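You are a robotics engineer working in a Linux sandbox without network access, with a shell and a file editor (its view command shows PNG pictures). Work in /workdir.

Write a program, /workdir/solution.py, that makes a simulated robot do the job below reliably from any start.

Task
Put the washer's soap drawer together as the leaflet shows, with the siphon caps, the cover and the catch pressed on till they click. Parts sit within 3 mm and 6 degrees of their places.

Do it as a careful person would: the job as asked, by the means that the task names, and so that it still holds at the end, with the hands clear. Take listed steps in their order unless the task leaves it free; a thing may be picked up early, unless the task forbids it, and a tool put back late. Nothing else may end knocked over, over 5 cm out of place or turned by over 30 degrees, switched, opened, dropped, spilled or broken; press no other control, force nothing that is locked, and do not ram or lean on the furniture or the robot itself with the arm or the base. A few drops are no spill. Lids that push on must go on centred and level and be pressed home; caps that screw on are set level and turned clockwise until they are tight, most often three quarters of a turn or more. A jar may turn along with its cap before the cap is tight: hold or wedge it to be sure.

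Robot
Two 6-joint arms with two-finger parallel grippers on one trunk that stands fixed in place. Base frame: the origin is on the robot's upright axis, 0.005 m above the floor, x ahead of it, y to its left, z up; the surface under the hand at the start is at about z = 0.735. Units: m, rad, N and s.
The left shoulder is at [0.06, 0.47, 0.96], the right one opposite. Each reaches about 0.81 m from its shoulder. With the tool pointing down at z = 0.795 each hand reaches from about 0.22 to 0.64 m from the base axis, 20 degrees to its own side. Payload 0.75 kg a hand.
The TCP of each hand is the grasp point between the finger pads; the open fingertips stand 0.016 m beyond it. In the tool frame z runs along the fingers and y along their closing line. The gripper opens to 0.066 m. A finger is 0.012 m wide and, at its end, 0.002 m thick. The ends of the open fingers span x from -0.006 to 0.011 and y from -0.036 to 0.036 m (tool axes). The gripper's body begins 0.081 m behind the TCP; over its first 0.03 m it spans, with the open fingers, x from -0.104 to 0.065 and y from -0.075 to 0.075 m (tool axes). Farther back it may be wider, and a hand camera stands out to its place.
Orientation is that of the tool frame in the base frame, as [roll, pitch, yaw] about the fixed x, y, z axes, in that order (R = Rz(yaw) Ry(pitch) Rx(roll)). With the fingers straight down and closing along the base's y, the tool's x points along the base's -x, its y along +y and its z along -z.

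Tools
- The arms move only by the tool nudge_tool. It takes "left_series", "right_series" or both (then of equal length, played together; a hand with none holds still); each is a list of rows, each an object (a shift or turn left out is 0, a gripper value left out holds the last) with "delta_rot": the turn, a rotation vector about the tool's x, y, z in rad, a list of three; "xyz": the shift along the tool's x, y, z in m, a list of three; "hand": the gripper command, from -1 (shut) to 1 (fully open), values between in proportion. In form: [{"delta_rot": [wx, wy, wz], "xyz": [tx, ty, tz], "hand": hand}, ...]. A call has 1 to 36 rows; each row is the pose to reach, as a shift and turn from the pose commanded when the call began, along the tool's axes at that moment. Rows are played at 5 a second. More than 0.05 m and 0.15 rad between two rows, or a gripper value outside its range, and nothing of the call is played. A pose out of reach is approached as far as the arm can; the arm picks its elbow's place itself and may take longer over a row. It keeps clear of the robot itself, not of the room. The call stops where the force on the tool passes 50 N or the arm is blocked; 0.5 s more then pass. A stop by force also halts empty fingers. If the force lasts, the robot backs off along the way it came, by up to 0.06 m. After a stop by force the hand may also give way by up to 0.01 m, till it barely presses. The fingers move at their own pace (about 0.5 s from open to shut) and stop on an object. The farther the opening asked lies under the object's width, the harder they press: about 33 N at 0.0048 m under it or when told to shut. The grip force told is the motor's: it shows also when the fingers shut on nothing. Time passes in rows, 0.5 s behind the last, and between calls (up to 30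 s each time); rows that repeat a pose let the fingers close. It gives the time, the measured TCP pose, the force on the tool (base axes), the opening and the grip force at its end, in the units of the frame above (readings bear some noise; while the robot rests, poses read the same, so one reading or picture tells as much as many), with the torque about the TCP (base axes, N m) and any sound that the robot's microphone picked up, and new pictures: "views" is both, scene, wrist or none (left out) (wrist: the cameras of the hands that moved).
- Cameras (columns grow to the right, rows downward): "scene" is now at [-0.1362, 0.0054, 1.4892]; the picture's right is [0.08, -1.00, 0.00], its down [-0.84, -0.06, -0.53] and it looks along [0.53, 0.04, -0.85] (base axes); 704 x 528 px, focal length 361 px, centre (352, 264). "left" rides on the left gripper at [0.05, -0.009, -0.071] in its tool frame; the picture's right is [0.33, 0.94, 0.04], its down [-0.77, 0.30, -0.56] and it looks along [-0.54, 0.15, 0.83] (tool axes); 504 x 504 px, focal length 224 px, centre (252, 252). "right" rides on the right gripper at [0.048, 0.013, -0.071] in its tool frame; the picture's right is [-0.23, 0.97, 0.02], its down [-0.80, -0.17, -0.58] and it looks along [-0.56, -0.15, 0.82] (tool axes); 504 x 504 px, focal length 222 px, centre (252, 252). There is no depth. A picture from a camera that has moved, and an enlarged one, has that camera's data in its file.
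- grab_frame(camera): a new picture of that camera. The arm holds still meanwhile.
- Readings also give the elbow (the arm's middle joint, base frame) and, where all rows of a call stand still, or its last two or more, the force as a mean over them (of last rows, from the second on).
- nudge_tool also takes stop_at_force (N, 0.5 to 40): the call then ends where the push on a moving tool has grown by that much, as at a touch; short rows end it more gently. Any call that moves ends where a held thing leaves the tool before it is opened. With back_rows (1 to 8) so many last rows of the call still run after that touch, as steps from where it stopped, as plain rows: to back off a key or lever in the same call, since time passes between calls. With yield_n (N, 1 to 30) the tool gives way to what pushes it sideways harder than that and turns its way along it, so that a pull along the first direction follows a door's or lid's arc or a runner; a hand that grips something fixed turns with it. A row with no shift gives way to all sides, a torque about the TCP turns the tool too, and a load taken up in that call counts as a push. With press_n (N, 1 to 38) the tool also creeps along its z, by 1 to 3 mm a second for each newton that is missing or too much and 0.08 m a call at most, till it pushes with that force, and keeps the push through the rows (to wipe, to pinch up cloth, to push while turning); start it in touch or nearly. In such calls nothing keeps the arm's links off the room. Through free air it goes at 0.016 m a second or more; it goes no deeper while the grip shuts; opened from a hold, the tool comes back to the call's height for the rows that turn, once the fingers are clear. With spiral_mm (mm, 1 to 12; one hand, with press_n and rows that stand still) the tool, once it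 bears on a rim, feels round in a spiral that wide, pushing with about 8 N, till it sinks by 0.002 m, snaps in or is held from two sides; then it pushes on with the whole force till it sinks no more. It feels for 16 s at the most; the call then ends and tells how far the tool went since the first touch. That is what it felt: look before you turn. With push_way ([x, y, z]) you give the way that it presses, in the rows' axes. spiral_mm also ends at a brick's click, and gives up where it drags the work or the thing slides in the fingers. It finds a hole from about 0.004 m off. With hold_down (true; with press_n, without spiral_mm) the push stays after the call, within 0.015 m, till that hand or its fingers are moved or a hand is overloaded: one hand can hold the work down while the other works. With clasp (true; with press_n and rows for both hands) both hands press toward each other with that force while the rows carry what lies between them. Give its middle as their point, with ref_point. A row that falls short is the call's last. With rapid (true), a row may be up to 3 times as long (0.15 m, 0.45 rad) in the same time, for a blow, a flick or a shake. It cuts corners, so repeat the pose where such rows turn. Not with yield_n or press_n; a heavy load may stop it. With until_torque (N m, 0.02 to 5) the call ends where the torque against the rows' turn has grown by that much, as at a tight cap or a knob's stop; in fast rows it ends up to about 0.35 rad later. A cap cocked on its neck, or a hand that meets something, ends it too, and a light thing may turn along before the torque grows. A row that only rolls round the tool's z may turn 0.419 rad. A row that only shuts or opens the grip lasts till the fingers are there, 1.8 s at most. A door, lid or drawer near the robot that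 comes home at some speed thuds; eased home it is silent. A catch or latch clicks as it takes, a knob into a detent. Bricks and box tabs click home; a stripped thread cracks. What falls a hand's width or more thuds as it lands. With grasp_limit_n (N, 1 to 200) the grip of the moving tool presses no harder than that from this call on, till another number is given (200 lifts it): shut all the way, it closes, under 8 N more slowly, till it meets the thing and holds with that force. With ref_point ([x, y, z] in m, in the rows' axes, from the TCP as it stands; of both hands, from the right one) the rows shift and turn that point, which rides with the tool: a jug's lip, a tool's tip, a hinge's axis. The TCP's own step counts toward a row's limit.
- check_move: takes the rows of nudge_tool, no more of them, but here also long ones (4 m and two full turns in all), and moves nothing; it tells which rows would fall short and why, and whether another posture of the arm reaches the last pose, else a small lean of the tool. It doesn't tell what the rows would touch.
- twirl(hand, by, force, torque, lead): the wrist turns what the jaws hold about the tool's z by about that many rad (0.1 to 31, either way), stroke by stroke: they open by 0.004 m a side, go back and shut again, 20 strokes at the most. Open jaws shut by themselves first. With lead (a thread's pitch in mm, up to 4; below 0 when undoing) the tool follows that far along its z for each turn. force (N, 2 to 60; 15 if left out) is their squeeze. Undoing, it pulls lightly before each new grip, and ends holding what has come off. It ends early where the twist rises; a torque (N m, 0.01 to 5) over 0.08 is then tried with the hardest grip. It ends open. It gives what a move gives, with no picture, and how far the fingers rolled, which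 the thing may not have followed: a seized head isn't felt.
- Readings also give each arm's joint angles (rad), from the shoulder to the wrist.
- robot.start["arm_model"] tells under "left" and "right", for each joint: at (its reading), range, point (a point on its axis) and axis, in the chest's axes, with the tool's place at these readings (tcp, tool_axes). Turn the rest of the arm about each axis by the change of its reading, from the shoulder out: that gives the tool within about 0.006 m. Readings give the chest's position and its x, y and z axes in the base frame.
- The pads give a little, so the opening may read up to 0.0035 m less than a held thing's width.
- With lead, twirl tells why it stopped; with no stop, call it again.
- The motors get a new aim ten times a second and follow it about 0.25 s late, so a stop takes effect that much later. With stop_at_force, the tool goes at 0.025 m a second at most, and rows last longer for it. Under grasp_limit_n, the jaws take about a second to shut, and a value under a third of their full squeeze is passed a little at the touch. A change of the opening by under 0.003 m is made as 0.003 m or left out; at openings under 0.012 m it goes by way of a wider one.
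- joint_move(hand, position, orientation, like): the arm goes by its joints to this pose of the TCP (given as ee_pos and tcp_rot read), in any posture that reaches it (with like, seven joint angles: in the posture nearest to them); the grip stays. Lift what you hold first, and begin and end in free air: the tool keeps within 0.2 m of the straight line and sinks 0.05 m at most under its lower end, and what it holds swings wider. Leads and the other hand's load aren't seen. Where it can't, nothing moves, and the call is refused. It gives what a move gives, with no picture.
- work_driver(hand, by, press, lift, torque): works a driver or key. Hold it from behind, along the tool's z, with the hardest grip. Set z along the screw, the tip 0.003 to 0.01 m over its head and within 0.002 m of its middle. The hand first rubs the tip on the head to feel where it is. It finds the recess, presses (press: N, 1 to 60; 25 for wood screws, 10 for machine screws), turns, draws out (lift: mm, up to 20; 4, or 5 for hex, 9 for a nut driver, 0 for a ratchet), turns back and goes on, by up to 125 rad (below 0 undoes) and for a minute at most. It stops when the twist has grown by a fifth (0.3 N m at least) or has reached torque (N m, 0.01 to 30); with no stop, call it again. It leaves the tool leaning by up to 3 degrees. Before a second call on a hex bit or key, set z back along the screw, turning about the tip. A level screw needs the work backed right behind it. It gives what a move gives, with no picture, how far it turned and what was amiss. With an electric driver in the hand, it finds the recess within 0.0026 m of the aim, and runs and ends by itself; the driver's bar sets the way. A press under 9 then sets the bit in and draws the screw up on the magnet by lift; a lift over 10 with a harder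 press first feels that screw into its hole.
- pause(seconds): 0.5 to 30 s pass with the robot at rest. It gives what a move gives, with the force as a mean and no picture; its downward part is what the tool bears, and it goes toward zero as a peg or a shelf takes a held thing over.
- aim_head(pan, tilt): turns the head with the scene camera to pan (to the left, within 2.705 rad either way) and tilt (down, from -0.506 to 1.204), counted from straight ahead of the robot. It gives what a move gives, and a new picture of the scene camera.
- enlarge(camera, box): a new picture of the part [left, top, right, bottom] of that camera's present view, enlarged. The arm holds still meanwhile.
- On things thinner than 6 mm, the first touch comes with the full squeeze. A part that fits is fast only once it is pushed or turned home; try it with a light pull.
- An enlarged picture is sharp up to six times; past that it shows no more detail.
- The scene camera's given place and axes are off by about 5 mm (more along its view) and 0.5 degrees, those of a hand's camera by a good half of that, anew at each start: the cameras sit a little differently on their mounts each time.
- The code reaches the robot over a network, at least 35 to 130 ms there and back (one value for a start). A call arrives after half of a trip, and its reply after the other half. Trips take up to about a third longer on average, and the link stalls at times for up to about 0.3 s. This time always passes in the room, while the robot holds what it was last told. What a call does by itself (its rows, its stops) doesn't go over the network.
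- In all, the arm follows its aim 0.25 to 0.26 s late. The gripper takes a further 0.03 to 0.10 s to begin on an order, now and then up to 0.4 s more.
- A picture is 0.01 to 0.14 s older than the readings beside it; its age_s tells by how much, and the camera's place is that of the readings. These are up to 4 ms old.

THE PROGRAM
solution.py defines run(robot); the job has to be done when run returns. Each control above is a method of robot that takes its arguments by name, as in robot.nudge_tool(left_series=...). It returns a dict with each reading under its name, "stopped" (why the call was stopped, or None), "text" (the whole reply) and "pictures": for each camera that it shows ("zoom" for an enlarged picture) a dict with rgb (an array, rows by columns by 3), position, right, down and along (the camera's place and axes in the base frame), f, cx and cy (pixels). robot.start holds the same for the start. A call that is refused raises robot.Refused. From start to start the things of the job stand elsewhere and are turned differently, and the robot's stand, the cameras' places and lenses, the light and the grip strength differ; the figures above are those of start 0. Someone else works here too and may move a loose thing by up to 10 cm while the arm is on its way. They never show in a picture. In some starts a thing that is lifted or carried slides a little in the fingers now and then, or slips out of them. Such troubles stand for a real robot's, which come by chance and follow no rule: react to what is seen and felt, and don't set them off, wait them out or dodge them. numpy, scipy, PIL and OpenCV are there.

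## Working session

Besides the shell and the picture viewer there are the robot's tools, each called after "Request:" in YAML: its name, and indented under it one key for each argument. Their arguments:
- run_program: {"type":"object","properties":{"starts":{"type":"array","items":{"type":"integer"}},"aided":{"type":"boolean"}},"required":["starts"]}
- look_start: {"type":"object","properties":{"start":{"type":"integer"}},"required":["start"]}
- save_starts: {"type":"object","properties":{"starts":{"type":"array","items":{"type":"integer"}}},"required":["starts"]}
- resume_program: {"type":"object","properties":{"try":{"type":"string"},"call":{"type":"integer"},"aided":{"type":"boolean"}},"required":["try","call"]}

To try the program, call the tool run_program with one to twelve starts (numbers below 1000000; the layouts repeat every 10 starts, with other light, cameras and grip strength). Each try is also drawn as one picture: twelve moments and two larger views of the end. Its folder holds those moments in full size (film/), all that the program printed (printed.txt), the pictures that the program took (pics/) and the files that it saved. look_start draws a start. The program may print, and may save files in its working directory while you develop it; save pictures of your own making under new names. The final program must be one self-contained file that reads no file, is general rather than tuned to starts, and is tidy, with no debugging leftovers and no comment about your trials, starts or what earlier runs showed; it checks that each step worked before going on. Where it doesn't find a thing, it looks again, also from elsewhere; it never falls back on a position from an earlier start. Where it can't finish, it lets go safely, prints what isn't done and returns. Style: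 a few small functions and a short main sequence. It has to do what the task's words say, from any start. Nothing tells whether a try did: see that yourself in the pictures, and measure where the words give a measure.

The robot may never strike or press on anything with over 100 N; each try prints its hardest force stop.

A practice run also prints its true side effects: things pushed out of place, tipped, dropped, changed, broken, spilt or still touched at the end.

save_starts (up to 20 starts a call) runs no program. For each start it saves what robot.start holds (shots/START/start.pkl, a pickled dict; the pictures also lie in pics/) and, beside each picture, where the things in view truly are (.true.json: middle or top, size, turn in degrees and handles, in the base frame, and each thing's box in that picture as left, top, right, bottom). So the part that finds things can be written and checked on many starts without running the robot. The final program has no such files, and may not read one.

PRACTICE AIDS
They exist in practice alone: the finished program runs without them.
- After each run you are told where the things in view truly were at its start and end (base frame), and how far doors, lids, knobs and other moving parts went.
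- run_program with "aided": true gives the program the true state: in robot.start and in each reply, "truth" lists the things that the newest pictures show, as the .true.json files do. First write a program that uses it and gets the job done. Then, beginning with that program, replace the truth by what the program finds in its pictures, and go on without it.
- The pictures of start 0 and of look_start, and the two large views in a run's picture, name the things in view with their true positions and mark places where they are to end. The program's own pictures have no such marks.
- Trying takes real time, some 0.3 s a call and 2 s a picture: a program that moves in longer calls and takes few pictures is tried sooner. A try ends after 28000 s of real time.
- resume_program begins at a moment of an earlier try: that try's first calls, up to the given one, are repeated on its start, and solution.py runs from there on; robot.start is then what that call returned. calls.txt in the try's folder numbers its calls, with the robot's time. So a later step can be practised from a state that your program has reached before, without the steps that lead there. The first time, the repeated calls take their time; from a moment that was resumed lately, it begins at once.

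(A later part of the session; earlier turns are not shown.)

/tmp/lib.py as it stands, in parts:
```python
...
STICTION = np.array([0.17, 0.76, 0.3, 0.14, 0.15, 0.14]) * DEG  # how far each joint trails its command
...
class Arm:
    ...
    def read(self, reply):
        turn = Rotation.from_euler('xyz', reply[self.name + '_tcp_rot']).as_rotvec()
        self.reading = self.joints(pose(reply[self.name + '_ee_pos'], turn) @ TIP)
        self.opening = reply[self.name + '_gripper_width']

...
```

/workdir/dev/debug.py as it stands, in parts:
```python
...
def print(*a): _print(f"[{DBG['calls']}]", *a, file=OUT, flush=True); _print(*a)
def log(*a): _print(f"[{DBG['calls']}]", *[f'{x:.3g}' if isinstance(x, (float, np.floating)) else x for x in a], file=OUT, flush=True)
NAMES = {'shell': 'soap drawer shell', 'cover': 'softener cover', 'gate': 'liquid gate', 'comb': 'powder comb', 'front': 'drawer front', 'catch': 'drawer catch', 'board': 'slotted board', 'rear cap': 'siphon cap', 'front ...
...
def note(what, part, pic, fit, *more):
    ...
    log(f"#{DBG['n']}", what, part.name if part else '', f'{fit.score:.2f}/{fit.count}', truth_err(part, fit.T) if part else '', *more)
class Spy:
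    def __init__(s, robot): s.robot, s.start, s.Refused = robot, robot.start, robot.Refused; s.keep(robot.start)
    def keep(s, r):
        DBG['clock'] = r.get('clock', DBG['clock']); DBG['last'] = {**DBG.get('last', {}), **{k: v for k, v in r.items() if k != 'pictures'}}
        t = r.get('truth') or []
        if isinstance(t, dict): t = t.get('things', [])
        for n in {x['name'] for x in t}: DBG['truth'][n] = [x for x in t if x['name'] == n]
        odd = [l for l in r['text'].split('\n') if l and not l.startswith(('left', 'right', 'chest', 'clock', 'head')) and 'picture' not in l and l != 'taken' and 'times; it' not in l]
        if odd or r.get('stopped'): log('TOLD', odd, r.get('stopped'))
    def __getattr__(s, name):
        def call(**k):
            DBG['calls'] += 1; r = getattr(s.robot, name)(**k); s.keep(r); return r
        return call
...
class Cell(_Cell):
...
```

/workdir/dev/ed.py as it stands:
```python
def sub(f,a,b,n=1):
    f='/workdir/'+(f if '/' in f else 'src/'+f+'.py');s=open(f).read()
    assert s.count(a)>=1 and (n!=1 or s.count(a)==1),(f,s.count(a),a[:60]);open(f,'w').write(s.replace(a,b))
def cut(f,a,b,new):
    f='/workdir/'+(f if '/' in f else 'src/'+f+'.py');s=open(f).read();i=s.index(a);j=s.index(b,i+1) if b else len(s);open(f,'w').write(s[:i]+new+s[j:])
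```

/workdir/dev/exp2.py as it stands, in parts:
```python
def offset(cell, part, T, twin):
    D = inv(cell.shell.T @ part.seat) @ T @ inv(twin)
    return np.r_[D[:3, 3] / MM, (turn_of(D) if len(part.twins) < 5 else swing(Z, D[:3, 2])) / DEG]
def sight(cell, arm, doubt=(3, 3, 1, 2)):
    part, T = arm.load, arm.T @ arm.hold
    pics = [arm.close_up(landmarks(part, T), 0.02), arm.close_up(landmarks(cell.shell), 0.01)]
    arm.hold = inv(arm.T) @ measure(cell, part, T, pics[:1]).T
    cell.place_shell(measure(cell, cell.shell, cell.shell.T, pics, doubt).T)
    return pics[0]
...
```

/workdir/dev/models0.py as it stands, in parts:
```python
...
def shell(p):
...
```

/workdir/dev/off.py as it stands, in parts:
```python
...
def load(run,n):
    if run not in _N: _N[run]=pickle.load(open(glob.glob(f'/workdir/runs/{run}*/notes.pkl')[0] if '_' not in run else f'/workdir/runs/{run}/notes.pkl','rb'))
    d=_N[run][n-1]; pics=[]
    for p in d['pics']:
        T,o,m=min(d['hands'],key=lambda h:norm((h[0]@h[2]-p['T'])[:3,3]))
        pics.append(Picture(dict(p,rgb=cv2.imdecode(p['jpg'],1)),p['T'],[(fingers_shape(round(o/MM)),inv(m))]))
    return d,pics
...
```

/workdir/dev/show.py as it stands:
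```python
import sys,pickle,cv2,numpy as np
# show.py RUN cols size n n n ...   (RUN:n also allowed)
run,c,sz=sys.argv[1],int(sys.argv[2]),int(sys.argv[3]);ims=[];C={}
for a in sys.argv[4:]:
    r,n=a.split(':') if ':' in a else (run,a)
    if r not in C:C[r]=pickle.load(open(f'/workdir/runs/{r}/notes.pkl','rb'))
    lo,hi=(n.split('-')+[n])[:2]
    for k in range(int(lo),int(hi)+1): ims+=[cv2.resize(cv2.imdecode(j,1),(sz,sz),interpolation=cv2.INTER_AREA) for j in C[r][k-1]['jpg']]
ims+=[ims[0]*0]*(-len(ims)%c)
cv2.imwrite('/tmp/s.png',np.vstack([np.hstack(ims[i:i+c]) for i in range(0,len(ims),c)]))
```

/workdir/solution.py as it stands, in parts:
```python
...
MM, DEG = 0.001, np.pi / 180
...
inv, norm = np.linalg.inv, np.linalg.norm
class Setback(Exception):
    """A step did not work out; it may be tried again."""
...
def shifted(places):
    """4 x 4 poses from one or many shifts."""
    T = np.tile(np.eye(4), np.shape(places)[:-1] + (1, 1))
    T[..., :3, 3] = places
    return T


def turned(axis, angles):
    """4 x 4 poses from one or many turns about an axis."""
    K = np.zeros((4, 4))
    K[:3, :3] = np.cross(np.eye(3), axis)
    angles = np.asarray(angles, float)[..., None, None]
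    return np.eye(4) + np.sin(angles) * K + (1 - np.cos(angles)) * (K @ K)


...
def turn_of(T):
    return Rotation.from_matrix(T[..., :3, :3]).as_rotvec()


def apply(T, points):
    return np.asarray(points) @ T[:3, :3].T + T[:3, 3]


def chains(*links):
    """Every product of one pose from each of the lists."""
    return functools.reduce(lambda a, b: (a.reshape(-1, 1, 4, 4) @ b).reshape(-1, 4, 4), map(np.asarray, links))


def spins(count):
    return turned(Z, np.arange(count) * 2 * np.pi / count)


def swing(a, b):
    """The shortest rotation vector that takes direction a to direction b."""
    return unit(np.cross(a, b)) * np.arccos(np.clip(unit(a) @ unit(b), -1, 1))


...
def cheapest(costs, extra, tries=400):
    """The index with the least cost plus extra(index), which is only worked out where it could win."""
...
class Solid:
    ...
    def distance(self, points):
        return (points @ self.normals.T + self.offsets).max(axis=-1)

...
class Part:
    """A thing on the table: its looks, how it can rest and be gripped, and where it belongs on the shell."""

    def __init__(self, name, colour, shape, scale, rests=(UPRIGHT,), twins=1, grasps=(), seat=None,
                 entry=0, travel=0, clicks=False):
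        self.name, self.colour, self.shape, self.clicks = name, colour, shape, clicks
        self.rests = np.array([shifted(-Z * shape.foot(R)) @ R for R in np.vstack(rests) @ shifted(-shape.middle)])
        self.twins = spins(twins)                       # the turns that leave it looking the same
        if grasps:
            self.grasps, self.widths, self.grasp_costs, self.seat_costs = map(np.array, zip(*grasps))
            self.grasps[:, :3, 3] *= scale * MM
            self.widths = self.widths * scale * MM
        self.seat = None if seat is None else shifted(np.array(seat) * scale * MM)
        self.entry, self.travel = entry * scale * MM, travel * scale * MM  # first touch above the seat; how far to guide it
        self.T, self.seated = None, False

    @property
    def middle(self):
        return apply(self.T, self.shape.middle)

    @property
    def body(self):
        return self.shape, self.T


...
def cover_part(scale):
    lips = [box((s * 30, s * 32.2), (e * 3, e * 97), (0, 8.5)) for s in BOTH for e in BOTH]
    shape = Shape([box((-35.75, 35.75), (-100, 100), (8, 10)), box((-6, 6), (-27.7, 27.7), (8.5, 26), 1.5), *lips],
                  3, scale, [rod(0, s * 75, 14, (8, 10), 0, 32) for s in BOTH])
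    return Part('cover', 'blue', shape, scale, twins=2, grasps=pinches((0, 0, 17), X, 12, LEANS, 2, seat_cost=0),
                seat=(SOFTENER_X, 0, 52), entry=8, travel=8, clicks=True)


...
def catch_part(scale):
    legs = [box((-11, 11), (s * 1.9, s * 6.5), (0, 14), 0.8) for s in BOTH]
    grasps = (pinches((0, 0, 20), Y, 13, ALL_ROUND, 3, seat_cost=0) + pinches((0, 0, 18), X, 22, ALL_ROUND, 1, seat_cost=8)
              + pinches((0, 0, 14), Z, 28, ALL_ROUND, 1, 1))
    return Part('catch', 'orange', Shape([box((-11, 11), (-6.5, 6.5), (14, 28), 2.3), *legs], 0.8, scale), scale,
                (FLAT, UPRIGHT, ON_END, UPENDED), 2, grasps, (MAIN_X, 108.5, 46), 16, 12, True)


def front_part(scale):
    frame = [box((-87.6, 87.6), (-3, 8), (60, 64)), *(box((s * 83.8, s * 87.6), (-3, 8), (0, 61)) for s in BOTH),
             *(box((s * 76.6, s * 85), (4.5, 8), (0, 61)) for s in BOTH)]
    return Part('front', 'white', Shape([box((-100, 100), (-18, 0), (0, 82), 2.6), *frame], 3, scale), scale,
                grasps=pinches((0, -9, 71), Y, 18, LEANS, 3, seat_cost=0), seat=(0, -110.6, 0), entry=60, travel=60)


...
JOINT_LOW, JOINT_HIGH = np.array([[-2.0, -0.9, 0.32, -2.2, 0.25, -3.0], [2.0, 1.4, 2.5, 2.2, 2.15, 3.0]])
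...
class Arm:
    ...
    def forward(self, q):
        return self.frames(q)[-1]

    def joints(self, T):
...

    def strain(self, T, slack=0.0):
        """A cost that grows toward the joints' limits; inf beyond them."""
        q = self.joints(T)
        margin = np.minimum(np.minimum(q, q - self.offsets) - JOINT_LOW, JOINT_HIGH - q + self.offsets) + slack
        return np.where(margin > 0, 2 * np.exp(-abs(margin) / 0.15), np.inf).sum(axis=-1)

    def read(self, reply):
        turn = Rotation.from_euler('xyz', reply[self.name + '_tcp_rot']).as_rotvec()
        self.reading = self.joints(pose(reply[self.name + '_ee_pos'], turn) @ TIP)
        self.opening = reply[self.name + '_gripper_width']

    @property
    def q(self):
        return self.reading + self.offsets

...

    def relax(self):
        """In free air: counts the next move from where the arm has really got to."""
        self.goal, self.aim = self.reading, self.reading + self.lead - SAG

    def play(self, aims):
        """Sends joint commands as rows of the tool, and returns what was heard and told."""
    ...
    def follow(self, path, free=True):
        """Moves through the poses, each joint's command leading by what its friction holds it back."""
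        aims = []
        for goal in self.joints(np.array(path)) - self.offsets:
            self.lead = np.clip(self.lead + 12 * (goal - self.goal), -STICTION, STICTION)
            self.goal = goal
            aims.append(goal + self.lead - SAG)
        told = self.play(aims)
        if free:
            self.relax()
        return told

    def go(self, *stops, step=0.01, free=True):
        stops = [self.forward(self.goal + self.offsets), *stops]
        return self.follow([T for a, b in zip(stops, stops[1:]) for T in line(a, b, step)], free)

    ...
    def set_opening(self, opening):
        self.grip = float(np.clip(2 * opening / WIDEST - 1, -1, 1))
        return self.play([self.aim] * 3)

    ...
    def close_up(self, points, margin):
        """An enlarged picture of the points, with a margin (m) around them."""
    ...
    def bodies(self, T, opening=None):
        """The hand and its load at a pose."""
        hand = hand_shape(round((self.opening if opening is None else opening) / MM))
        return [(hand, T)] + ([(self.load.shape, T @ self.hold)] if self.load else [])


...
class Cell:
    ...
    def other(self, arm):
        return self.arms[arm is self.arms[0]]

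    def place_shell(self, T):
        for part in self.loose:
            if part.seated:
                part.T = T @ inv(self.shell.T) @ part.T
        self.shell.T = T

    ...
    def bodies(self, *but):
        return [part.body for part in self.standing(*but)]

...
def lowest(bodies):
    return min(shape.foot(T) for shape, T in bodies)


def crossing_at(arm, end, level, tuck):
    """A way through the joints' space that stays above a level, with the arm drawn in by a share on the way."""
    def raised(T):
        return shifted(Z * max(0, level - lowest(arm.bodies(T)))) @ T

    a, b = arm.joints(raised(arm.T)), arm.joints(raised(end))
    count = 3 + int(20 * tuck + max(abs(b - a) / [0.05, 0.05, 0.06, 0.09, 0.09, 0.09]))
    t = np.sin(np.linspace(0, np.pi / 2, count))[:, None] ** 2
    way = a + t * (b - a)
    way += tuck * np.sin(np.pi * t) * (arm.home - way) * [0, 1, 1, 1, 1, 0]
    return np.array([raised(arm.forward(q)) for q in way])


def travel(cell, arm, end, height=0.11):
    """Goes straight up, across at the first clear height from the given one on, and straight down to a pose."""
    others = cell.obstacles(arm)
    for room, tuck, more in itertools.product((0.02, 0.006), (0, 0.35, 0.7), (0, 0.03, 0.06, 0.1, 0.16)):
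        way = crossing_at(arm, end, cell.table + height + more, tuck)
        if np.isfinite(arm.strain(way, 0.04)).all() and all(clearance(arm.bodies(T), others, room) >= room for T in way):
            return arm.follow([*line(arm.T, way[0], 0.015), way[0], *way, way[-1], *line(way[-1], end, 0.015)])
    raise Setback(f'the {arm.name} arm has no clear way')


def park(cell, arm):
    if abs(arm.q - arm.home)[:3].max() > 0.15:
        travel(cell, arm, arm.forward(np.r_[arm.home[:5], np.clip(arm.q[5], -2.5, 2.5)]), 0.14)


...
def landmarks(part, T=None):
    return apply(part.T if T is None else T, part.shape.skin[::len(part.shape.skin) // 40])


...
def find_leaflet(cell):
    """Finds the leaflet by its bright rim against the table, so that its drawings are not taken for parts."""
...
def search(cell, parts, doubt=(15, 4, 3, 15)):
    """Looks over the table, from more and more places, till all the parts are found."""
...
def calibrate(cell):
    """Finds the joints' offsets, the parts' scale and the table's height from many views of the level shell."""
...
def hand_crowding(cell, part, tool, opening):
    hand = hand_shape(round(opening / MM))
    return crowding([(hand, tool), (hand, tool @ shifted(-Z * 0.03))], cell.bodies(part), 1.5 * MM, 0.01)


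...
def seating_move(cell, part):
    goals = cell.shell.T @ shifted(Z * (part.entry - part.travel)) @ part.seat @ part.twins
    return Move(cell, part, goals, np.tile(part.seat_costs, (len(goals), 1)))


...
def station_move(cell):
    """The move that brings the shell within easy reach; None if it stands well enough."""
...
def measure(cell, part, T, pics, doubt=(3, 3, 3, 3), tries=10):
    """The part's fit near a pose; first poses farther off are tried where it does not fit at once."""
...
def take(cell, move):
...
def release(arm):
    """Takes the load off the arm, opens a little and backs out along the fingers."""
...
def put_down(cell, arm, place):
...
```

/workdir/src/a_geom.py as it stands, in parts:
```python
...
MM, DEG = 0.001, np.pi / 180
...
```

```bash
cd /workdir && python3 - <<'E'
exec(open('dev/off.py').read())
M=pickle.load(open('runs/016_start0/moves.pkl','rb'))
for name,free,n,l0,l1,q0,g0,g1,q1 in M[-62:]:
    if free and n<12: print(name[0],n,'q',(q1/DEG)[1:5].round().astype(int),'dq',((g1-g0)/DEG)[:5],'dlead',((l1-l0)/STICTION).round(1)[:5],'err',((q1-g1)/DEG)[:5])
print(M[-1][-1])
for j in range(6):
  for nm in ('left','right'):
    r=np.array([(((l1-l0)/STICTION)[j],((q1-g1)/DEG)[j]) for name,free,n,l0,l1,q0,g0,g1,q1 in M if free and name==nm and np.allclose(q0,g0)])
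    k=r[:,0]@r[:,1]/(r[:,0]@r[:,0]); print(j,nm,len(r),'over',round(k,3),'rms',r[:,1].std().round(3),(r[:,1]-k*r[:,0]).std().round(3))
E
```

```text
r 11 q [ 0 92  1 87] dq [-13.4   -8.3   -2.12  -7.44  18.55] dlead [-0. -0. -2. -2.  0.] err [-0.27 -0.5   0.53  0.24 -0.43]
l 3 q [60 47 -1 72] dq [-0.25  1.3   2.84  0.14 -5.04] dlead [0. 0. 0. 0. 0.] err [ 0.11 -0.05  0.04 -0.13  0.14]
l 1 q [61 47 -1 71] dq [-0.06  0.71  0.3   0.03 -1.1 ] dlead [0. 0. 0. 0. 0.] err [ 0.05  0.35 -0.1  -0.03 -0.16]
l 4 q [62 48 -1 69] dq [-0.04  1.    0.69  0.04 -1.79] dlead [0.8 0.  0.  0.  0. ] err [-0.06 -0.02 -0.57 -0.    0.4 ]
l 4 q [63 49  0 68] dq [ 0.06  0.38  0.68  0.   -0.87] dlead [1.2 0.  0.  0.  0. ] err [ 0.02 -0.21  0.41  0.04 -0.34]
l 5 q [61 48 -1 71] dq [ 0.03 -2.03 -1.07 -0.1   3.18] dlead [ 0. -2. -2. -2.  2.] err [-0.05  0.74  0.53  0.   -0.17]
l 5 q [60 51 -1 68] dq [ 0.04  1.63  1.22 -0.61 -2.5 ] dlead [2. 0. 0. 0. 0.] err [ 0.13 -0.16  0.31  0.06 -0.23]
l 6 q [59 49 -1 72] dq [ 0.   -3.   -1.33 -0.08  4.42] dlead [ 0.1 -2.  -1.9  0.   2. ] err [-0.02  0.37 -0.51 -0.03  0.31]
r 3 q [ 50  91 -84  23] dq [-0.46  4.93 -4.77 -2.59  0.45] dlead [-2.   0.  -0.5  0.   2. ] err [-0.04 -0.11  0.28 -0.19 -0.13]
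r 1 q [ 52  89 -85  24] dq [ 0.06  1.77 -1.89 -0.25  0.99] dlead [2. 0. 0. 0. 0.] err [-0.01  0.17 -0.02 -0.66  0.04]
r 4 q [ 54  86 -84  24] dq [-0.78  2.61 -2.76  0.18 -0.53] dlead [-2.  0.  0.  0. -2.] err [ 0.23 -0.07 -0.16  0.5   0.55]
r 3 q [ 55  86 -83  23] dq [-0.42  0.77 -0.56 -0.56 -0.67] dlead [0. 0. 0. 0. 0.] err [ 0.02 -0.16 -0.09  1.32 -0.07]
r 5 q [ 52  86 -77  23] dq [-0.26 -3.47  0.6   6.57 -0.08] dlead [ 0.  -2.   2.   2.   0.9] err [-0.25  0.12  0.02 -0.01 -0.39]
r 2 q [55 65 43 81] dq [ 0.13  1.19  0.45  0.53 -1.33] dlead [0. 0. 0. 0. 0.] err [-0.05  0.05 -0.15 -0.08 -0.04]
r 4 q [56 65 43 81] dq [-0.02  0.58  0.38  0.42 -0.58] dlead [-1.1  0.   0.   0.   0. ] err [ 0.01 -0.1   0.06 -0.04  0.01]
r 3 q [56 65 44 81] dq [-0.01  0.53 -0.02  0.1  -0.36] dlead [-0.9  0.  -0.8  0.   0. ] err [-0.07  0.01  0.23  0.38 -0.04]
r 1 q [57 65 43 80] dq [ 0.07  0.21 -0.21 -0.34 -0.13] dlead [ 2.   0.  -1.2 -2.   0. ] err [ 0.13 -0.    0.12 -0.37 -0.03]
r 7 q [60 61 44 82] dq [-2.76 -1.48 -2.6  -1.67  4.49] dlead [-0.1 -2.   0.  -2.   2. ] err [-0.15 -0.15  0.5   0.17 -0.22]
r 2 q [49 70  1 62] dq [-0.12  1.48  0.78  0.42 -2.08] dlead [-2.  0.  0.  2.  0.] err [-0.09  0.14 -0.14  0.25  0.3 ]
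r 5 q [46 70  0 66] dq [ 0.   -3.97 -1.7  -0.    5.68] dlead [ 0. -2. -2.  0.  2.] err [ 0.21 -0.1   0.52 -0.25 -0.65]
r 3 q [ 64  70 111  25] dq [ 1.53  3.48 -5.85 -0.94 -2.15] dlead [ 2.  0.  0. -2. -2.] err [ 0.24 -0.05  0.05 -0.13  0.4 ]
r 1 q [ 66  68 111  24] dq [ 0.04  1.51 -1.99 -0.06 -0.56] dlead [0. 0. 0. 0. 0.] err [ 0.18  0.   -0.    0.11 -0.42]
r 4 q [ 69  63 108  23] dq [ 0.47  3.05 -4.71 -3.15 -0.57] dlead [0. 0. 0. 0. 0.] err [-0.08 -0.06 -0.05 -0.42 -0.13]
r 3 q [ 70  62 108  23] dq [ 0.24  0.84 -1.18 -0.48 -0.12] dlead [0. 0. 0. 0. 0.] err [ 0.02 -0.03  0.23  0.48 -0.11]
r 5 q [ 67  63 102  23] dq [ 0.02 -3.27  1.19 -5.24 -0.24] dlead [ 0. -2.  2.  0.  0.] err [-0.04  0.57 -0.62 -0.52  0.31]
r 2 q [ 59  51 -28  63] dq [-0.09 -0.53  4.28  0.07 -5.55] dlead [-2. -2.  0.  2.  0.] err [-0.03  0.29 -0.05  0.09  0.33]
r 3 q [ 58  53 -28  59] dq [-0.11 -0.61  1.92 -0.34 -2.78] dlead [ 0.  0.  0. -2.  0.] err [-0.11 -0.06  0.23  0.04 -0.34]
r 2 q [ 58  53 -29  59] dq [ 0.11  0.41 -0.09 -0.19 -0.09] dlead [ 2.  2. -2.  0.  0.] err [ 0.   -0.36 -0.02 -0.21 -0.31]
r 4 q [ 59  53 -28  59] dq [-0.    0.53  0.09  0.14  0.1 ] dlead [-0.2  0.   2.   2.   2. ] err [0.04 0.07 0.14 0.21 0.34]
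r 6 q [ 57  57 -29  57] dq [ 1.5  -4.61  2.54  0.6   2.5 ] dlead [ 1.6 -2.   0.   2.   2. ] err [ 0.03  0.16 -0.48 -0.1   0.16]
r 2 q [74 23  0 85] dq [ 0.    0.48  1.72 -0.16 -2.6 ] dlead [ 0.1  0.   0.  -2.   0. ] err [-0.01  0.16  0.34 -0.16 -0.36]
r 5 q [73 18  1 90] dq [-0.   -1.86 -4.38  0.    6.23] dlead [-0. -2. -2.  0.  2.] err [-0.09  0.07 -0.66  0.21  0.48]
[ 1.12  1.27  0.32  0.01  1.58 -2.54]
0 left 19 over 0.087 rms 0.407 0.397
0 right 32 over 0.038 rms 0.176 0.168
1 left 19 over 0.231 rms 0.489 0.369
1 right 32 over 0.138 rms 0.33 0.285
2 left 19 over 0.122 rms 0.385 0.347
2 right 32 over -0.053 rms 0.364 0.359
3 left 19 over 0.17 rms 0.658 0.622
3 right 32 over 0.088 rms 0.517 0.504
4 left 19 over -0.129 rms 0.421 0.375
4 right 32 over -0.063 rms 0.303 0.291
5 left 19 over -0.097 rms 0.555 0.542
5 right 32 over -0.062 rms 0.406 0.4
```

```bash
cd /workdir && cat > dev/exp3.py <<'E'
@guarded
def run(robot):
    global STICTION
    cell = Cell(robot); S0 = STICTION.copy(); rng = np.random.default_rng(1); R = {}
    for arm in cell.arms:
        park(cell, cell.other(arm))
        for lean, az in ((10, 0), (40, 30)):
            T0 = shifted([.28, .02 * arm.side, .84]) @ turned(Z, -arm.side * (64 + az) * DEG) @ turned(Y, (180 - lean) * DEG) @ turned(Z, .5)
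            tipl = apply(inv(T0), T0[:3, 3] - Z * .045)
            travel(cell, arm, shifted(Z * .05) @ T0)
            for rep in range(2):
              for name, full, gain, k, step, dz in (('full', 1, 1, 1, .002, 4), ('tr2', 0, 1, 1, .002, 4), ('tr5', 0, 1, 1, .02, 4), ('tr5k', 0, 1, .7, .02, 4), ('tr5kg', 0, .6, .7, .02, 4), ('tr8k', 0, 1, .7, .02, 7)):
                STICTION = S0 * k
                arm.go(shifted(Z * (.02 + 5 * dz * MM) + rng.normal(size=3) * .003) @ T0); arm.go(shifted(Z * 5 * dz * MM) @ T0)
                for i in (4, 3, 2, 1):
                    T = shifted(Z * i * dz * MM) @ T0
                    d = apply(T, tipl) - apply(arm.T, tipl); d[:2] *= gain; d[2] = -dz * MM; z0 = apply(arm.T, tipl)[2]
                    arm.go(T if full else shifted(d) @ arm.T, step=step)
                    e = apply(arm.T, tipl) - apply(T, tipl); e[2] = apply(arm.T, tipl)[2] - z0 - d[2]
                    R.setdefault(name, []).append([*(turned(Z, -arm.q[0])[:3, :3] @ e / MM), norm(turn_of(arm.T @ inv(T))) / DEG])
    for k, v in R.items(): v = np.array(v); log(k, 'rms', np.sqrt((v ** 2).mean(0)), 'max', abs(v).max(0), 'by posture', np.sqrt((v[:, :2] ** 2).sum(1).reshape(4, -1).mean(1)), 'by step', np.sqrt((v[:, :2] ** 2).sum(1).reshape(-1, 4).mean(0)), 'mean', v.mean(0))
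E
cat src/*.py dev/debug.py dev/exp3.py > solution.py
```

```text
(no output)
```

Request:
run_program:
  starts: [0,9]
  aided: true

```text
start 0: the program ran to its end; ended at 375 s after 295 calls; force stops 0; side effects: none; picture: runs/017_start0/film.png
truly, at the start (base frame, m): soap drawer shell middle [0.507, 0.119, 0.765], turned 96.0 degrees; liquid gate middle [0.471, -0.077, 0.779], turned 112.0 degrees; powder comb middle [0.505, -0.063, 0.779], turned 121.0 degrees; drawer front middle [0.575, 0.392, 0.774], turned -178.0 degrees; siphon cap middle [0.614, -0.292, 0.746], turned -49.0 degrees; siphon cap middle [0.71, -0.248, 0.746], turned -24.0 degrees; softener cover middle [0.507, 0.27, 0.748], turned -92.0 degrees; drawer catch middle [0.611, -0.035, 0.741], turned 48.0 degrees; slotted board middle [0.511, -0.102, 0.748], turned -68.0 degrees
truly, at the end (base frame, m): soap drawer shell middle [0.507, 0.119, 0.765], turned 96.0 degrees; liquid gate middle [0.471, -0.077, 0.779], turned 112.0 degrees; powder comb middle [0.505, -0.063, 0.779], turned 121.0 degrees; drawer front middle [0.575, 0.392, 0.774], turned -178.0 degrees; siphon cap middle [0.614, -0.292, 0.746], turned -49.0 degrees; siphon cap middle [0.71, -0.248, 0.746], turned -24.0 degrees; softener cover middle [0.507, 0.27, 0.748], turned -92.0 degrees; drawer catch middle [0.611, -0.035, 0.741], turned 48.0 degrees; slotted board middle [0.511, -0.102, 0.748], turned -68.0 degrees

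start 9: the program ran to its end; ended at 377 s after 295 calls; force stops 0; side effects: none; picture: runs/017_start9/film.png
truly, at the start (base frame, m): soap drawer shell middle [0.438, -0.07, 0.774], turned 91.0 degrees; liquid gate middle [0.544, -0.312, 0.789], turned 80.0 degrees; powder comb middle [0.605, -0.323, 0.789], turned 80.0 degrees; drawer front middle [0.624, 0.291, 0.784], turned 7.0 degrees; siphon cap middle [0.637, -0.164, 0.753], turned 22.0 degrees; siphon cap middle [0.423, -0.464, 0.753], turned -48.0 degrees; softener cover middle [0.444, 0.092, 0.755], turned -92.0 degrees; slotted board middle [0.567, -0.358, 0.755], turned -100.0 degrees
truly, at the end (base frame, m): soap drawer shell middle [0.438, -0.07, 0.774], turned 91.0 degrees; liquid gate middle [0.544, -0.312, 0.789], turned 80.0 degrees; powder comb middle [0.605, -0.323, 0.789], turned 80.0 degrees; drawer front middle [0.624, 0.291, 0.784], turned 7.0 degrees; siphon cap middle [0.637, -0.164, 0.753], turned 22.0 degrees; siphon cap middle [0.423, -0.464, 0.753], turned -48.0 degrees; softener cover middle [0.444, 0.092, 0.755], turned -92.0 degrees; drawer catch middle [0.598, -0.022, 0.748], turned -81.0 degrees; slotted board middle [0.567, -0.358, 0.755], turned -100.0 degrees
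```

```bash
cd /workdir && cat runs/017_start*/out.txt | cut -c1-220
```

```text
[295] full rms [0.96 0.81 1.39 0.32] max [1.96 2.17 3.21 0.53] by posture [1.32 1.4  0.95 1.3 ] by step [0.99 1.27 1.39 1.34] mean [ 0.18 -0.08  0.07  0.29]
[295] tr2 rms [0.83 0.56 0.85 0.32] max [1.79 1.44 2.31 0.47] by posture [1.31 0.68 0.56 1.24] by step [0.91 1.16 0.76 1.14] mean [ 0.02 -0.09  0.02  0.31]
[295] tr5 rms [0.86 0.57 0.81 0.43] max [2.81 1.41 1.7  0.78] by posture [0.66 0.95 1.24 1.17] by step [0.7  1.   0.87 1.42] mean [0.25 0.07 0.13 0.38]
[295] tr5k rms [0.56 0.57 1.26 0.64] max [1.51 1.26 3.8  1.01] by posture [0.75 0.76 0.67 0.97] by step [0.95 0.9  0.66 0.61] mean [ 0.11 -0.2   0.15  0.61]
[295] tr5kg rms [0.99 0.69 0.7  0.62] max [2.33 1.81 1.5  0.91] by posture [1.37 0.99 1.15 1.25] by step [1.87 1.07 0.67 0.82] mean [0.59 0.23 0.04 0.6 ]
[295] tr8k rms [0.76 0.82 1.2  0.68] max [3.18 2.12 3.51 1.11] by posture [0.62 1.43 1.08 1.17] by step [1.84 0.79 0.75 0.64] mean [ 0.24 -0.01  0.43  0.66]
[295] end real 173 cpu 2 clock 374.6
[295] full rms [0.78 0.66 1.67 0.31] max [1.68 1.42 3.7  0.53] by posture [1.13 1.06 0.91 0.98] by step [0.98 1.06 1.07 0.98] mean [ 0.01 -0.08 -0.35  0.29]
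[295] tr2 rms [0.66 0.59 0.86 0.37] max [1.41 1.93 1.81 0.59] by posture [1.15 0.89 0.7  0.72] by step [0.82 0.94 0.76 0.99] mean [-0.11 -0.01  0.04  0.35]
[295] tr5 rms [0.64 0.42 0.65 0.48] max [1.44 0.99 2.01 0.75] by posture [0.77 0.72 0.84 0.74] by step [1.02 0.76 0.69 0.52] mean [0.12 0.12 0.08 0.45]
[295] tr5k rms [0.99 0.55 1.52 0.87] max [3.07 1.09 4.6  1.28] by posture [0.7  1.39 0.77 1.46] by step [1.88 0.62 0.86 0.71] mean [ 0.37 -0.14  0.3   0.83]
[295] tr5kg rms [0.92 0.49 1.14 0.66] max [2.28 1.3  3.5  0.97] by posture [1.19 0.95 0.7  1.25] by step [1.56 1.04 0.66 0.65] mean [ 0.74 -0.04  0.21  0.65]
[295] tr8k rms [0.74 0.7  1.1  0.74] max [3.1  1.93 4.41 1.02] by posture [0.69 0.79 1.01 1.41] by step [1.29 1.17 0.83 0.62] mean [ 0.18 -0.07  0.21  0.73]
[295] end real 175 cpu 2 clock 376.6
```

```bash
cd /workdir && python3 - <<'E'
exec(open('dev/ed.py').read())
cut('e_cell',"    def raised(T):","def travel","""    def raised(T):
        q = arm.joints(shifted(Z * max(0, level - lowest(arm.bodies(T)))) @ T)
        return np.clip(q - arm.offsets, JOINT_LOW, JOINT_HIGH) + arm.offsets

    a, b = raised(arm.T), raised(end)
    count = 3 + int(20 * tuck + max(abs(b - a) / [0.05, 0.05, 0.06, 0.09, 0.09, 0.09]))
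    t = np.sin(np.linspace(0, np.pi / 2, count))[:, None] ** 2
    way = a + t * (b - a)
    way += tuck * np.sin(np.pi * t) * (arm.home - way) * [0, 1, 1, 1, 1, 0]
    return np.array([arm.forward(raised(arm.forward(q))) for q in way])


""")
sub('e_cell',"np.isfinite(arm.strain(way, 0.04)).all() and ","")
sub('d_arm',"def strain(self, T, slack=0.0):","def strain(self, T):"); sub('d_arm'," + self.offsets) + slack"," + self.offsets)")
sub('d_arm',"for goal in self.joints(np.array(path)) - self.offsets:","for goal in np.clip(self.joints(np.array(path)) - self.offsets, JOINT_LOW - 0.04, JOINT_HIGH + 0.04):")
E
cat > src/i_seat.py <<'E'
# ---------------------------------------------------------------- seating the parts

def sight(cell, arm, part, doubt=(3, 3, 1, 2)):
    """Measures the part and the shell from one place, so that the arm's errors cancel."""
    T = arm.T @ arm.hold if arm.load else part.T
    pics = [arm.close_up(landmarks(part, T), 0.02), arm.close_up(landmarks(cell.shell), 0.01)]
    fits = measure(cell, part, T, pics[:1]), measure(cell, cell.shell, cell.shell.T, pics, doubt)
    if fits[0].score < 0.25 or fits[1].score < 0.4:
        raise Setback(f'the {part.name} and the shell do not show where they should')
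    cell.place_shell(fits[1].T)
    part.T, arm.hold = fits[0].T, inv(arm.T) @ fits[0].T
    note('sight', part, None, None, *state(cell, arm, part))


def height(cell, part, T):
    """How far a pose of the part lies above its seat."""
    return apply(inv(cell.shell.T @ part.seat), T[:3, 3])[2]


def steer(cell, arm, offset, free=True):
    """Shifts the load toward an offset from its seat; returns how far it stays above that."""
    T = arm.target
    arm.go(shifted(apply(cell.shell.T @ arm.load.seat, offset) - (T @ arm.hold)[:3, 3]) @ T, step=0.005, free=free)
    note('steer', None, None, None, offset / MM, *state(cell, arm, arm.load)[:2])
    return height(cell, arm.load, arm.T @ arm.hold) - offset[2]


def insert(cell, arm, goal):
    """Pecks at the opening, a little to one side after another, till the load slides in; then lets go."""
    def hovering(gap):
        return cell.shell.T @ shifted(Z * (part.entry + gap)) @ part.seat @ twin @ inv(arm.hold)

    part = arm.load
    twin = min(part.twins, key=lambda turn: norm(turn_of(inv(goal) @ cell.shell.T @ turn)))
    travel(cell, arm, hovering(0.03), 0.03)
    for aside in PECKS:
        sight(cell, arm, part, (6, 4, 1, 3))
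        arm.go(hovering(0.015))
        sight(cell, arm, part)
        for gap in (0.008, 0.003):
            steer(cell, arm, aside + Z * (part.entry + gap))
        for level in np.linspace(part.entry - 0.007, -0.004, 2 + int(part.entry / 0.008)):
            if steer(cell, arm, aside + Z * level, free=False) > 0.005:
                break
        sight(cell, arm, part)
        if height(cell, part, part.T) < part.entry - part.travel:
            return release(arm)
        arm.go(hovering(0.03), step=0.005)
    raise Setback(f'the {part.name} does not go in')


def press(cell, part):
    """Pushes on the part's top with shut fingers, harder and harder, till it snaps."""
    top = apply(part.T, part.shape.high * Z)
    tools = chains([shifted(top)], spins(12), turned(Y, np.array([180, 170]) * DEG), spins(24))
    costs = np.concatenate([np.maximum(arm.strain(tools), arm.strain(shifted(Z * 0.04) @ tools)) + 60 * (1 + tools[:, 2, 2])
                            + 0.2 * abs(arm.joints(tools) - arm.q).sum(axis=1) for arm in cell.arms])
    best, _ = cheapest(costs, lambda index: hand_crowding(cell, part, tools[index % len(tools)], 0))
    if best is None:
        raise Setback(f'no hand gets on top of the {part.name}')
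    arm, tool = cell.arms[best // len(tools)], shifted(-top) @ tools[best % len(tools)]
    park(cell, cell.other(arm))
    arm.set_opening(0.03)
    travel(cell, arm, shifted(top + Z * 0.03) @ tool, 0.05)
    sight(cell, arm, part, (6, 4, 1, 3))
    top = apply(part.T, part.shape.high * Z)
    arm.set_opening(0)
    for gap in (0.015, 0.006, 0):
        arm.go(shifted(top + Z * gap - arm.T[:3, 3]) @ arm.T, step=0.005, free=gap > 0)
    touching, told = arm.aim, ''
    way = -Z + 0.8 * (cell.shell.middle - top) * [1, 1, 0]
    for force in range(6, 49, 4):
        told = arm.play([touching + arm.lean(way * force)] * 2)
        note('press', None, None, None, force, (arm.T[:3, 3] - top) / MM, arm.force)
        if 'snap' in told and part.name != 'cover' or norm(arm.force) > 40:
            break
    arm.play(np.linspace(arm.aim, touching, 4))
    arm.go(shifted(Z * 0.03) @ arm.target)
    arm.set_opening(0.03)
    sight(cell, arm, part)


E
python3 - <<'E'
exec(open('/workdir/dev/ed.py').read())
sub('i_seat',"def sight(","""PECKS = np.array([(0, 0, 0), (0, 0, 0), (0, 1, 0), (0, -1, 0), (1, 0, 0), (-1, 0, 0)]) * MM


def sight(""")
sub('d_arm',"        self.opening = reply[self.name + '_gripper_width']\n","        self.opening, self.force = reply[self.name + '_gripper_width'], np.array(reply[self.name + '_ft_force'])\n")
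sub('d_arm',"    def relax(self):","""    @property
    def target(self):
        return self.forward(self.goal + self.offsets)

    def relax(self):""")
sub('d_arm',"stops = [self.forward(self.goal + self.offsets), *stops]","stops = [self.target, *stops]")
sub('b_parts',"entry=8, travel=8,","entry=8, travel=3.5,"); sub('b_parts',"57, 57)","55, 53)"); sub('b_parts',"16, 12, True","16, 5, True"); sub('b_parts',"entry=60, travel=60","entry=60, travel=58")
open('/workdir/dev/exp2.py','w').write('''@guarded
def run(robot):
    cell = Cell(robot)
    calibrate(cell)
    find_leaflet(cell)
    search(cell, [p for p in cell.things if p not in (cell.shell, cell.leaflet)])
    print('missing', [p.name for p in cell.things if p.T is None])
    move = station_move(cell)
    if move: take(cell, move); put_down(cell, move.arm, move.place)
    for part in cell.loose:
        while True:
            move = seating_move(cell, part); back = part.T @ move.twin
            take(cell, move)
            if move.final: break
            put_down(cell, move.arm, move.place)
        try: insert(cell, move.arm, move.place)
        except Setback as e: log('SETBACK', e); put_down(cell, move.arm, back); continue
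        part.seated = True; sight(cell, move.arm, part)
        if part.clicks: press(cell, part)
    for arm in cell.arms: park(cell, arm)
''')
sub('dev/debug.py',"class Spy:","""def state(cell, arm, part):
    D = inv(cell.shell.T @ part.seat) @ (arm.T @ arm.hold if arm.load else part.T); D = D @ min(part.twins, key=lambda W: norm(turn_of(D @ W)))
    out = [np.r_[D[:3, 3] / MM, (turn_of(D) if len(part.twins) < 5 else swing(Z, D[:3, 2])) / DEG].round(1), arm.force]
    if DBG['truth'].get(NAMES[part.name]):
        s = DBG['truth']['soap drawer shell'][0]; t = min(DBG['truth'][NAMES[part.name]], key=lambda t: norm(np.array(t['centre']) - apply(cell.shell.T @ part.seat, part.shape.middle)))
        out += ['TRUE', ((turned(Z, -s['yaw'] * DEG)[:3, :3] @ (np.array(t['centre']) - s['centre']) - apply(part.seat, part.shape.middle) + Z * cell.shell.shape.high[2] * 30 / 62) / MM).round(1)]
    return out
class Spy:""")
E
cd /workdir; cat src/*.py dev/debug.py dev/exp2.py > solution.py; python3 -c "import ast;ast.parse(open('solution.py').read())"
```

```text
(no output)
```

Request:
run_program:
  starts: [0]
  aided: true

```text
start 0: the program ran to its end; ended at 277 s after 143 calls; force stops 0; side effects: none; picture: runs/018_start0/film.png
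truly, at the start (base frame, m): soap drawer shell middle [0.507, 0.119, 0.765], turned 96.0 degrees; liquid gate middle [0.471, -0.077, 0.779], turned 112.0 degrees; powder comb middle [0.505, -0.063, 0.779], turned 121.0 degrees; drawer front middle [0.575, 0.392, 0.774], turned -178.0 degrees; siphon cap middle [0.614, -0.292, 0.746], turned -49.0 degrees; siphon cap middle [0.71, -0.248, 0.746], turned -24.0 degrees; softener cover middle [0.507, 0.27, 0.748], turned -92.0 degrees; drawer catch middle [0.611, -0.035, 0.741], turned 48.0 degrees; slotted board middle [0.511, -0.102, 0.748], turned -68.0 degrees
truly, at the end (base frame, m): soap drawer shell middle [0.323, -0.001, 0.765], turned 156.0 degrees; liquid gate middle [0.471, -0.077, 0.779], turned 112.0 degrees; powder comb middle [0.505, -0.063, 0.779], turned 121.0 degrees; drawer front middle [0.575, 0.392, 0.774], turned -178.0 degrees; siphon cap middle [0.27, -0.03, 0.764], turned -50.0 degrees; siphon cap middle [0.71, -0.248, 0.746], turned -24.0 degrees; softener cover middle [0.507, 0.27, 0.748], turned -92.0 degrees; drawer catch middle [0.611, -0.035, 0.741], turned 48.0 degrees; slotted board middle [0.511, -0.102, 0.748], turned -68.0 degrees
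missing []
CRASH e 1211, in press
    sight(cell, arm, part, (6, 4, 1, 3))
    ~~~~~^^^^^^^^^^^^^^^^^^^^^^^^^^^^^^^
  File "solution.py", line 1155, in sight
    raise Setback(f'the {part.name} and the shell do not show where they should')
<run_path>.Setback: the rear cap and the shell do not show where they should
```

```bash
cd /workdir && sed -n '/plan cover/,$p' runs/018_start0/out.txt | grep -v 'measure shell' | sed 's/ yaw.*//' | cut -c1-150; tail -n 3 runs/018_start0/out.txt
```

```text
<run_path>.Setback: the rear cap and the shell do not show where they should

[143] end real 190 cpu 22 clock 276.9
```

```bash
cd /workdir && sed -n '/closed rear/,$p' runs/018_start0/out.txt | sed 's/ yaw.*//' | cut -c1-150 | head -34; rm -f /tmp/s.png; N=$(grep -o '#[0-9]*' runs/018_start0/out.txt | tail -1 | tr -d '#'); python3 dev/show.py 018_start0 3 400 $((N-5))-$N && echo ok
```

```text
[116] closed rear cap 23 25
[118] #42 measure rear cap 0.74/106 err[3 5 0]
[121] #43 measure rear cap 0.70/107 err[2 0 1]
[121] #44 measure shell 0.81/429 err[2 1 0]
[121] sight rear cap [-2.4 -0.  59.3 -0.2  0.7  0. ] [0.1 1.1 3.1] TRUE [-2.4 -1.4 57.9]
[124] #45 measure rear cap 0.70/107 err[2 1 2]
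[124] #46 measure shell 0.83/434 err[2 1 1]
[124] sight rear cap [-0.5 -0.3 49.   0.1 -0.2  0. ] [2.3 0.6 2.2] TRUE [-1.5 -0.9 46.9]
[125] steer  [ 0.    0.   41.59] [ 0.8  0.5 42.6  0.1 -0.2  0. ] [0.6 0.9 2.5]
[126] steer  [ 0.    0.   36.59] [ 0.9  0.4 35.7  0.3 -0.3  0. ] [-4.6 -5.7  1.2]
[127] steer  [ 0.    0.   26.59] [-0.1  0.4 27.4  0.4 -0.4  0. ] [-5.6 -5.2  2. ]
[128] steer  [ 0.    0.   20.47] [-0.5  0.  20.6  0.2 -0.3  0. ] [-5.5 -4.4  2.9]
[129] steer  [ 0.    0.   14.36] [-0.5 -0.4 14.6  0.3 -0.4  0. ] [-3.7 -5.2  2.7]
[130] steer  [0.   0.   8.24] [-0.6 -0.6  9.4  0.2 -0.2  0. ] [-2.8 -3.   1.8]
[131] steer  [0.   0.   2.12] [-0.4 -0.6  2.5  0.2 -0.3  0. ] [-4.  -4.7  3.3]
[132] steer  [ 0.  0. -4.] [-0.5 -2.2  2.5  0.  -0.6  0. ] [-6.7 -8.2  9.3]
[134] #47 measure rear cap 0.47/35 err[-5  6 -1]
[134] #48 measure shell 0.77/315 err[2 1 1]
[134] sight rear cap [ 6.9 -1.8  0.4  0.8  4.5 -0. ] [-6.7 -8.2  9.3] TRUE [-0.1 -1.5  0.9]
[139] #49 measure rear cap 0.47/49 err[-8  7 -3]
[139] #50 measure shell 0.81/546 err[2 1 1]
[139] sight rear cap [10.2 -1.5 -2.1  1.5  4.2 -0. ] [-0.3 -0.6 -3.6] TRUE [-1.  -1.9  0.9]
[143] #51 measure rear cap 0.02/65 err[-5 10 -2]
[143] #52 measure shell 0.77/538 err[3 1 1]
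[143] Traceback (most recent call last):
  File "solution.py", line 1286, in run
    try: fn(Spy(robot))
         ~~^^^^^^^^^^^^
  File "solution.py", line 1309, in run
    if part.clicks: press(cell, part)
                    ~~~~~^^^^^^^^^^^^
  File "solution.py", line 1211, in press
    sight(cell, arm, part, (6, 4, 1, 3))
    ~~~~~^^^^^^^^^^^^^^^^^^^^^^^^^^^^^^^
ok
```

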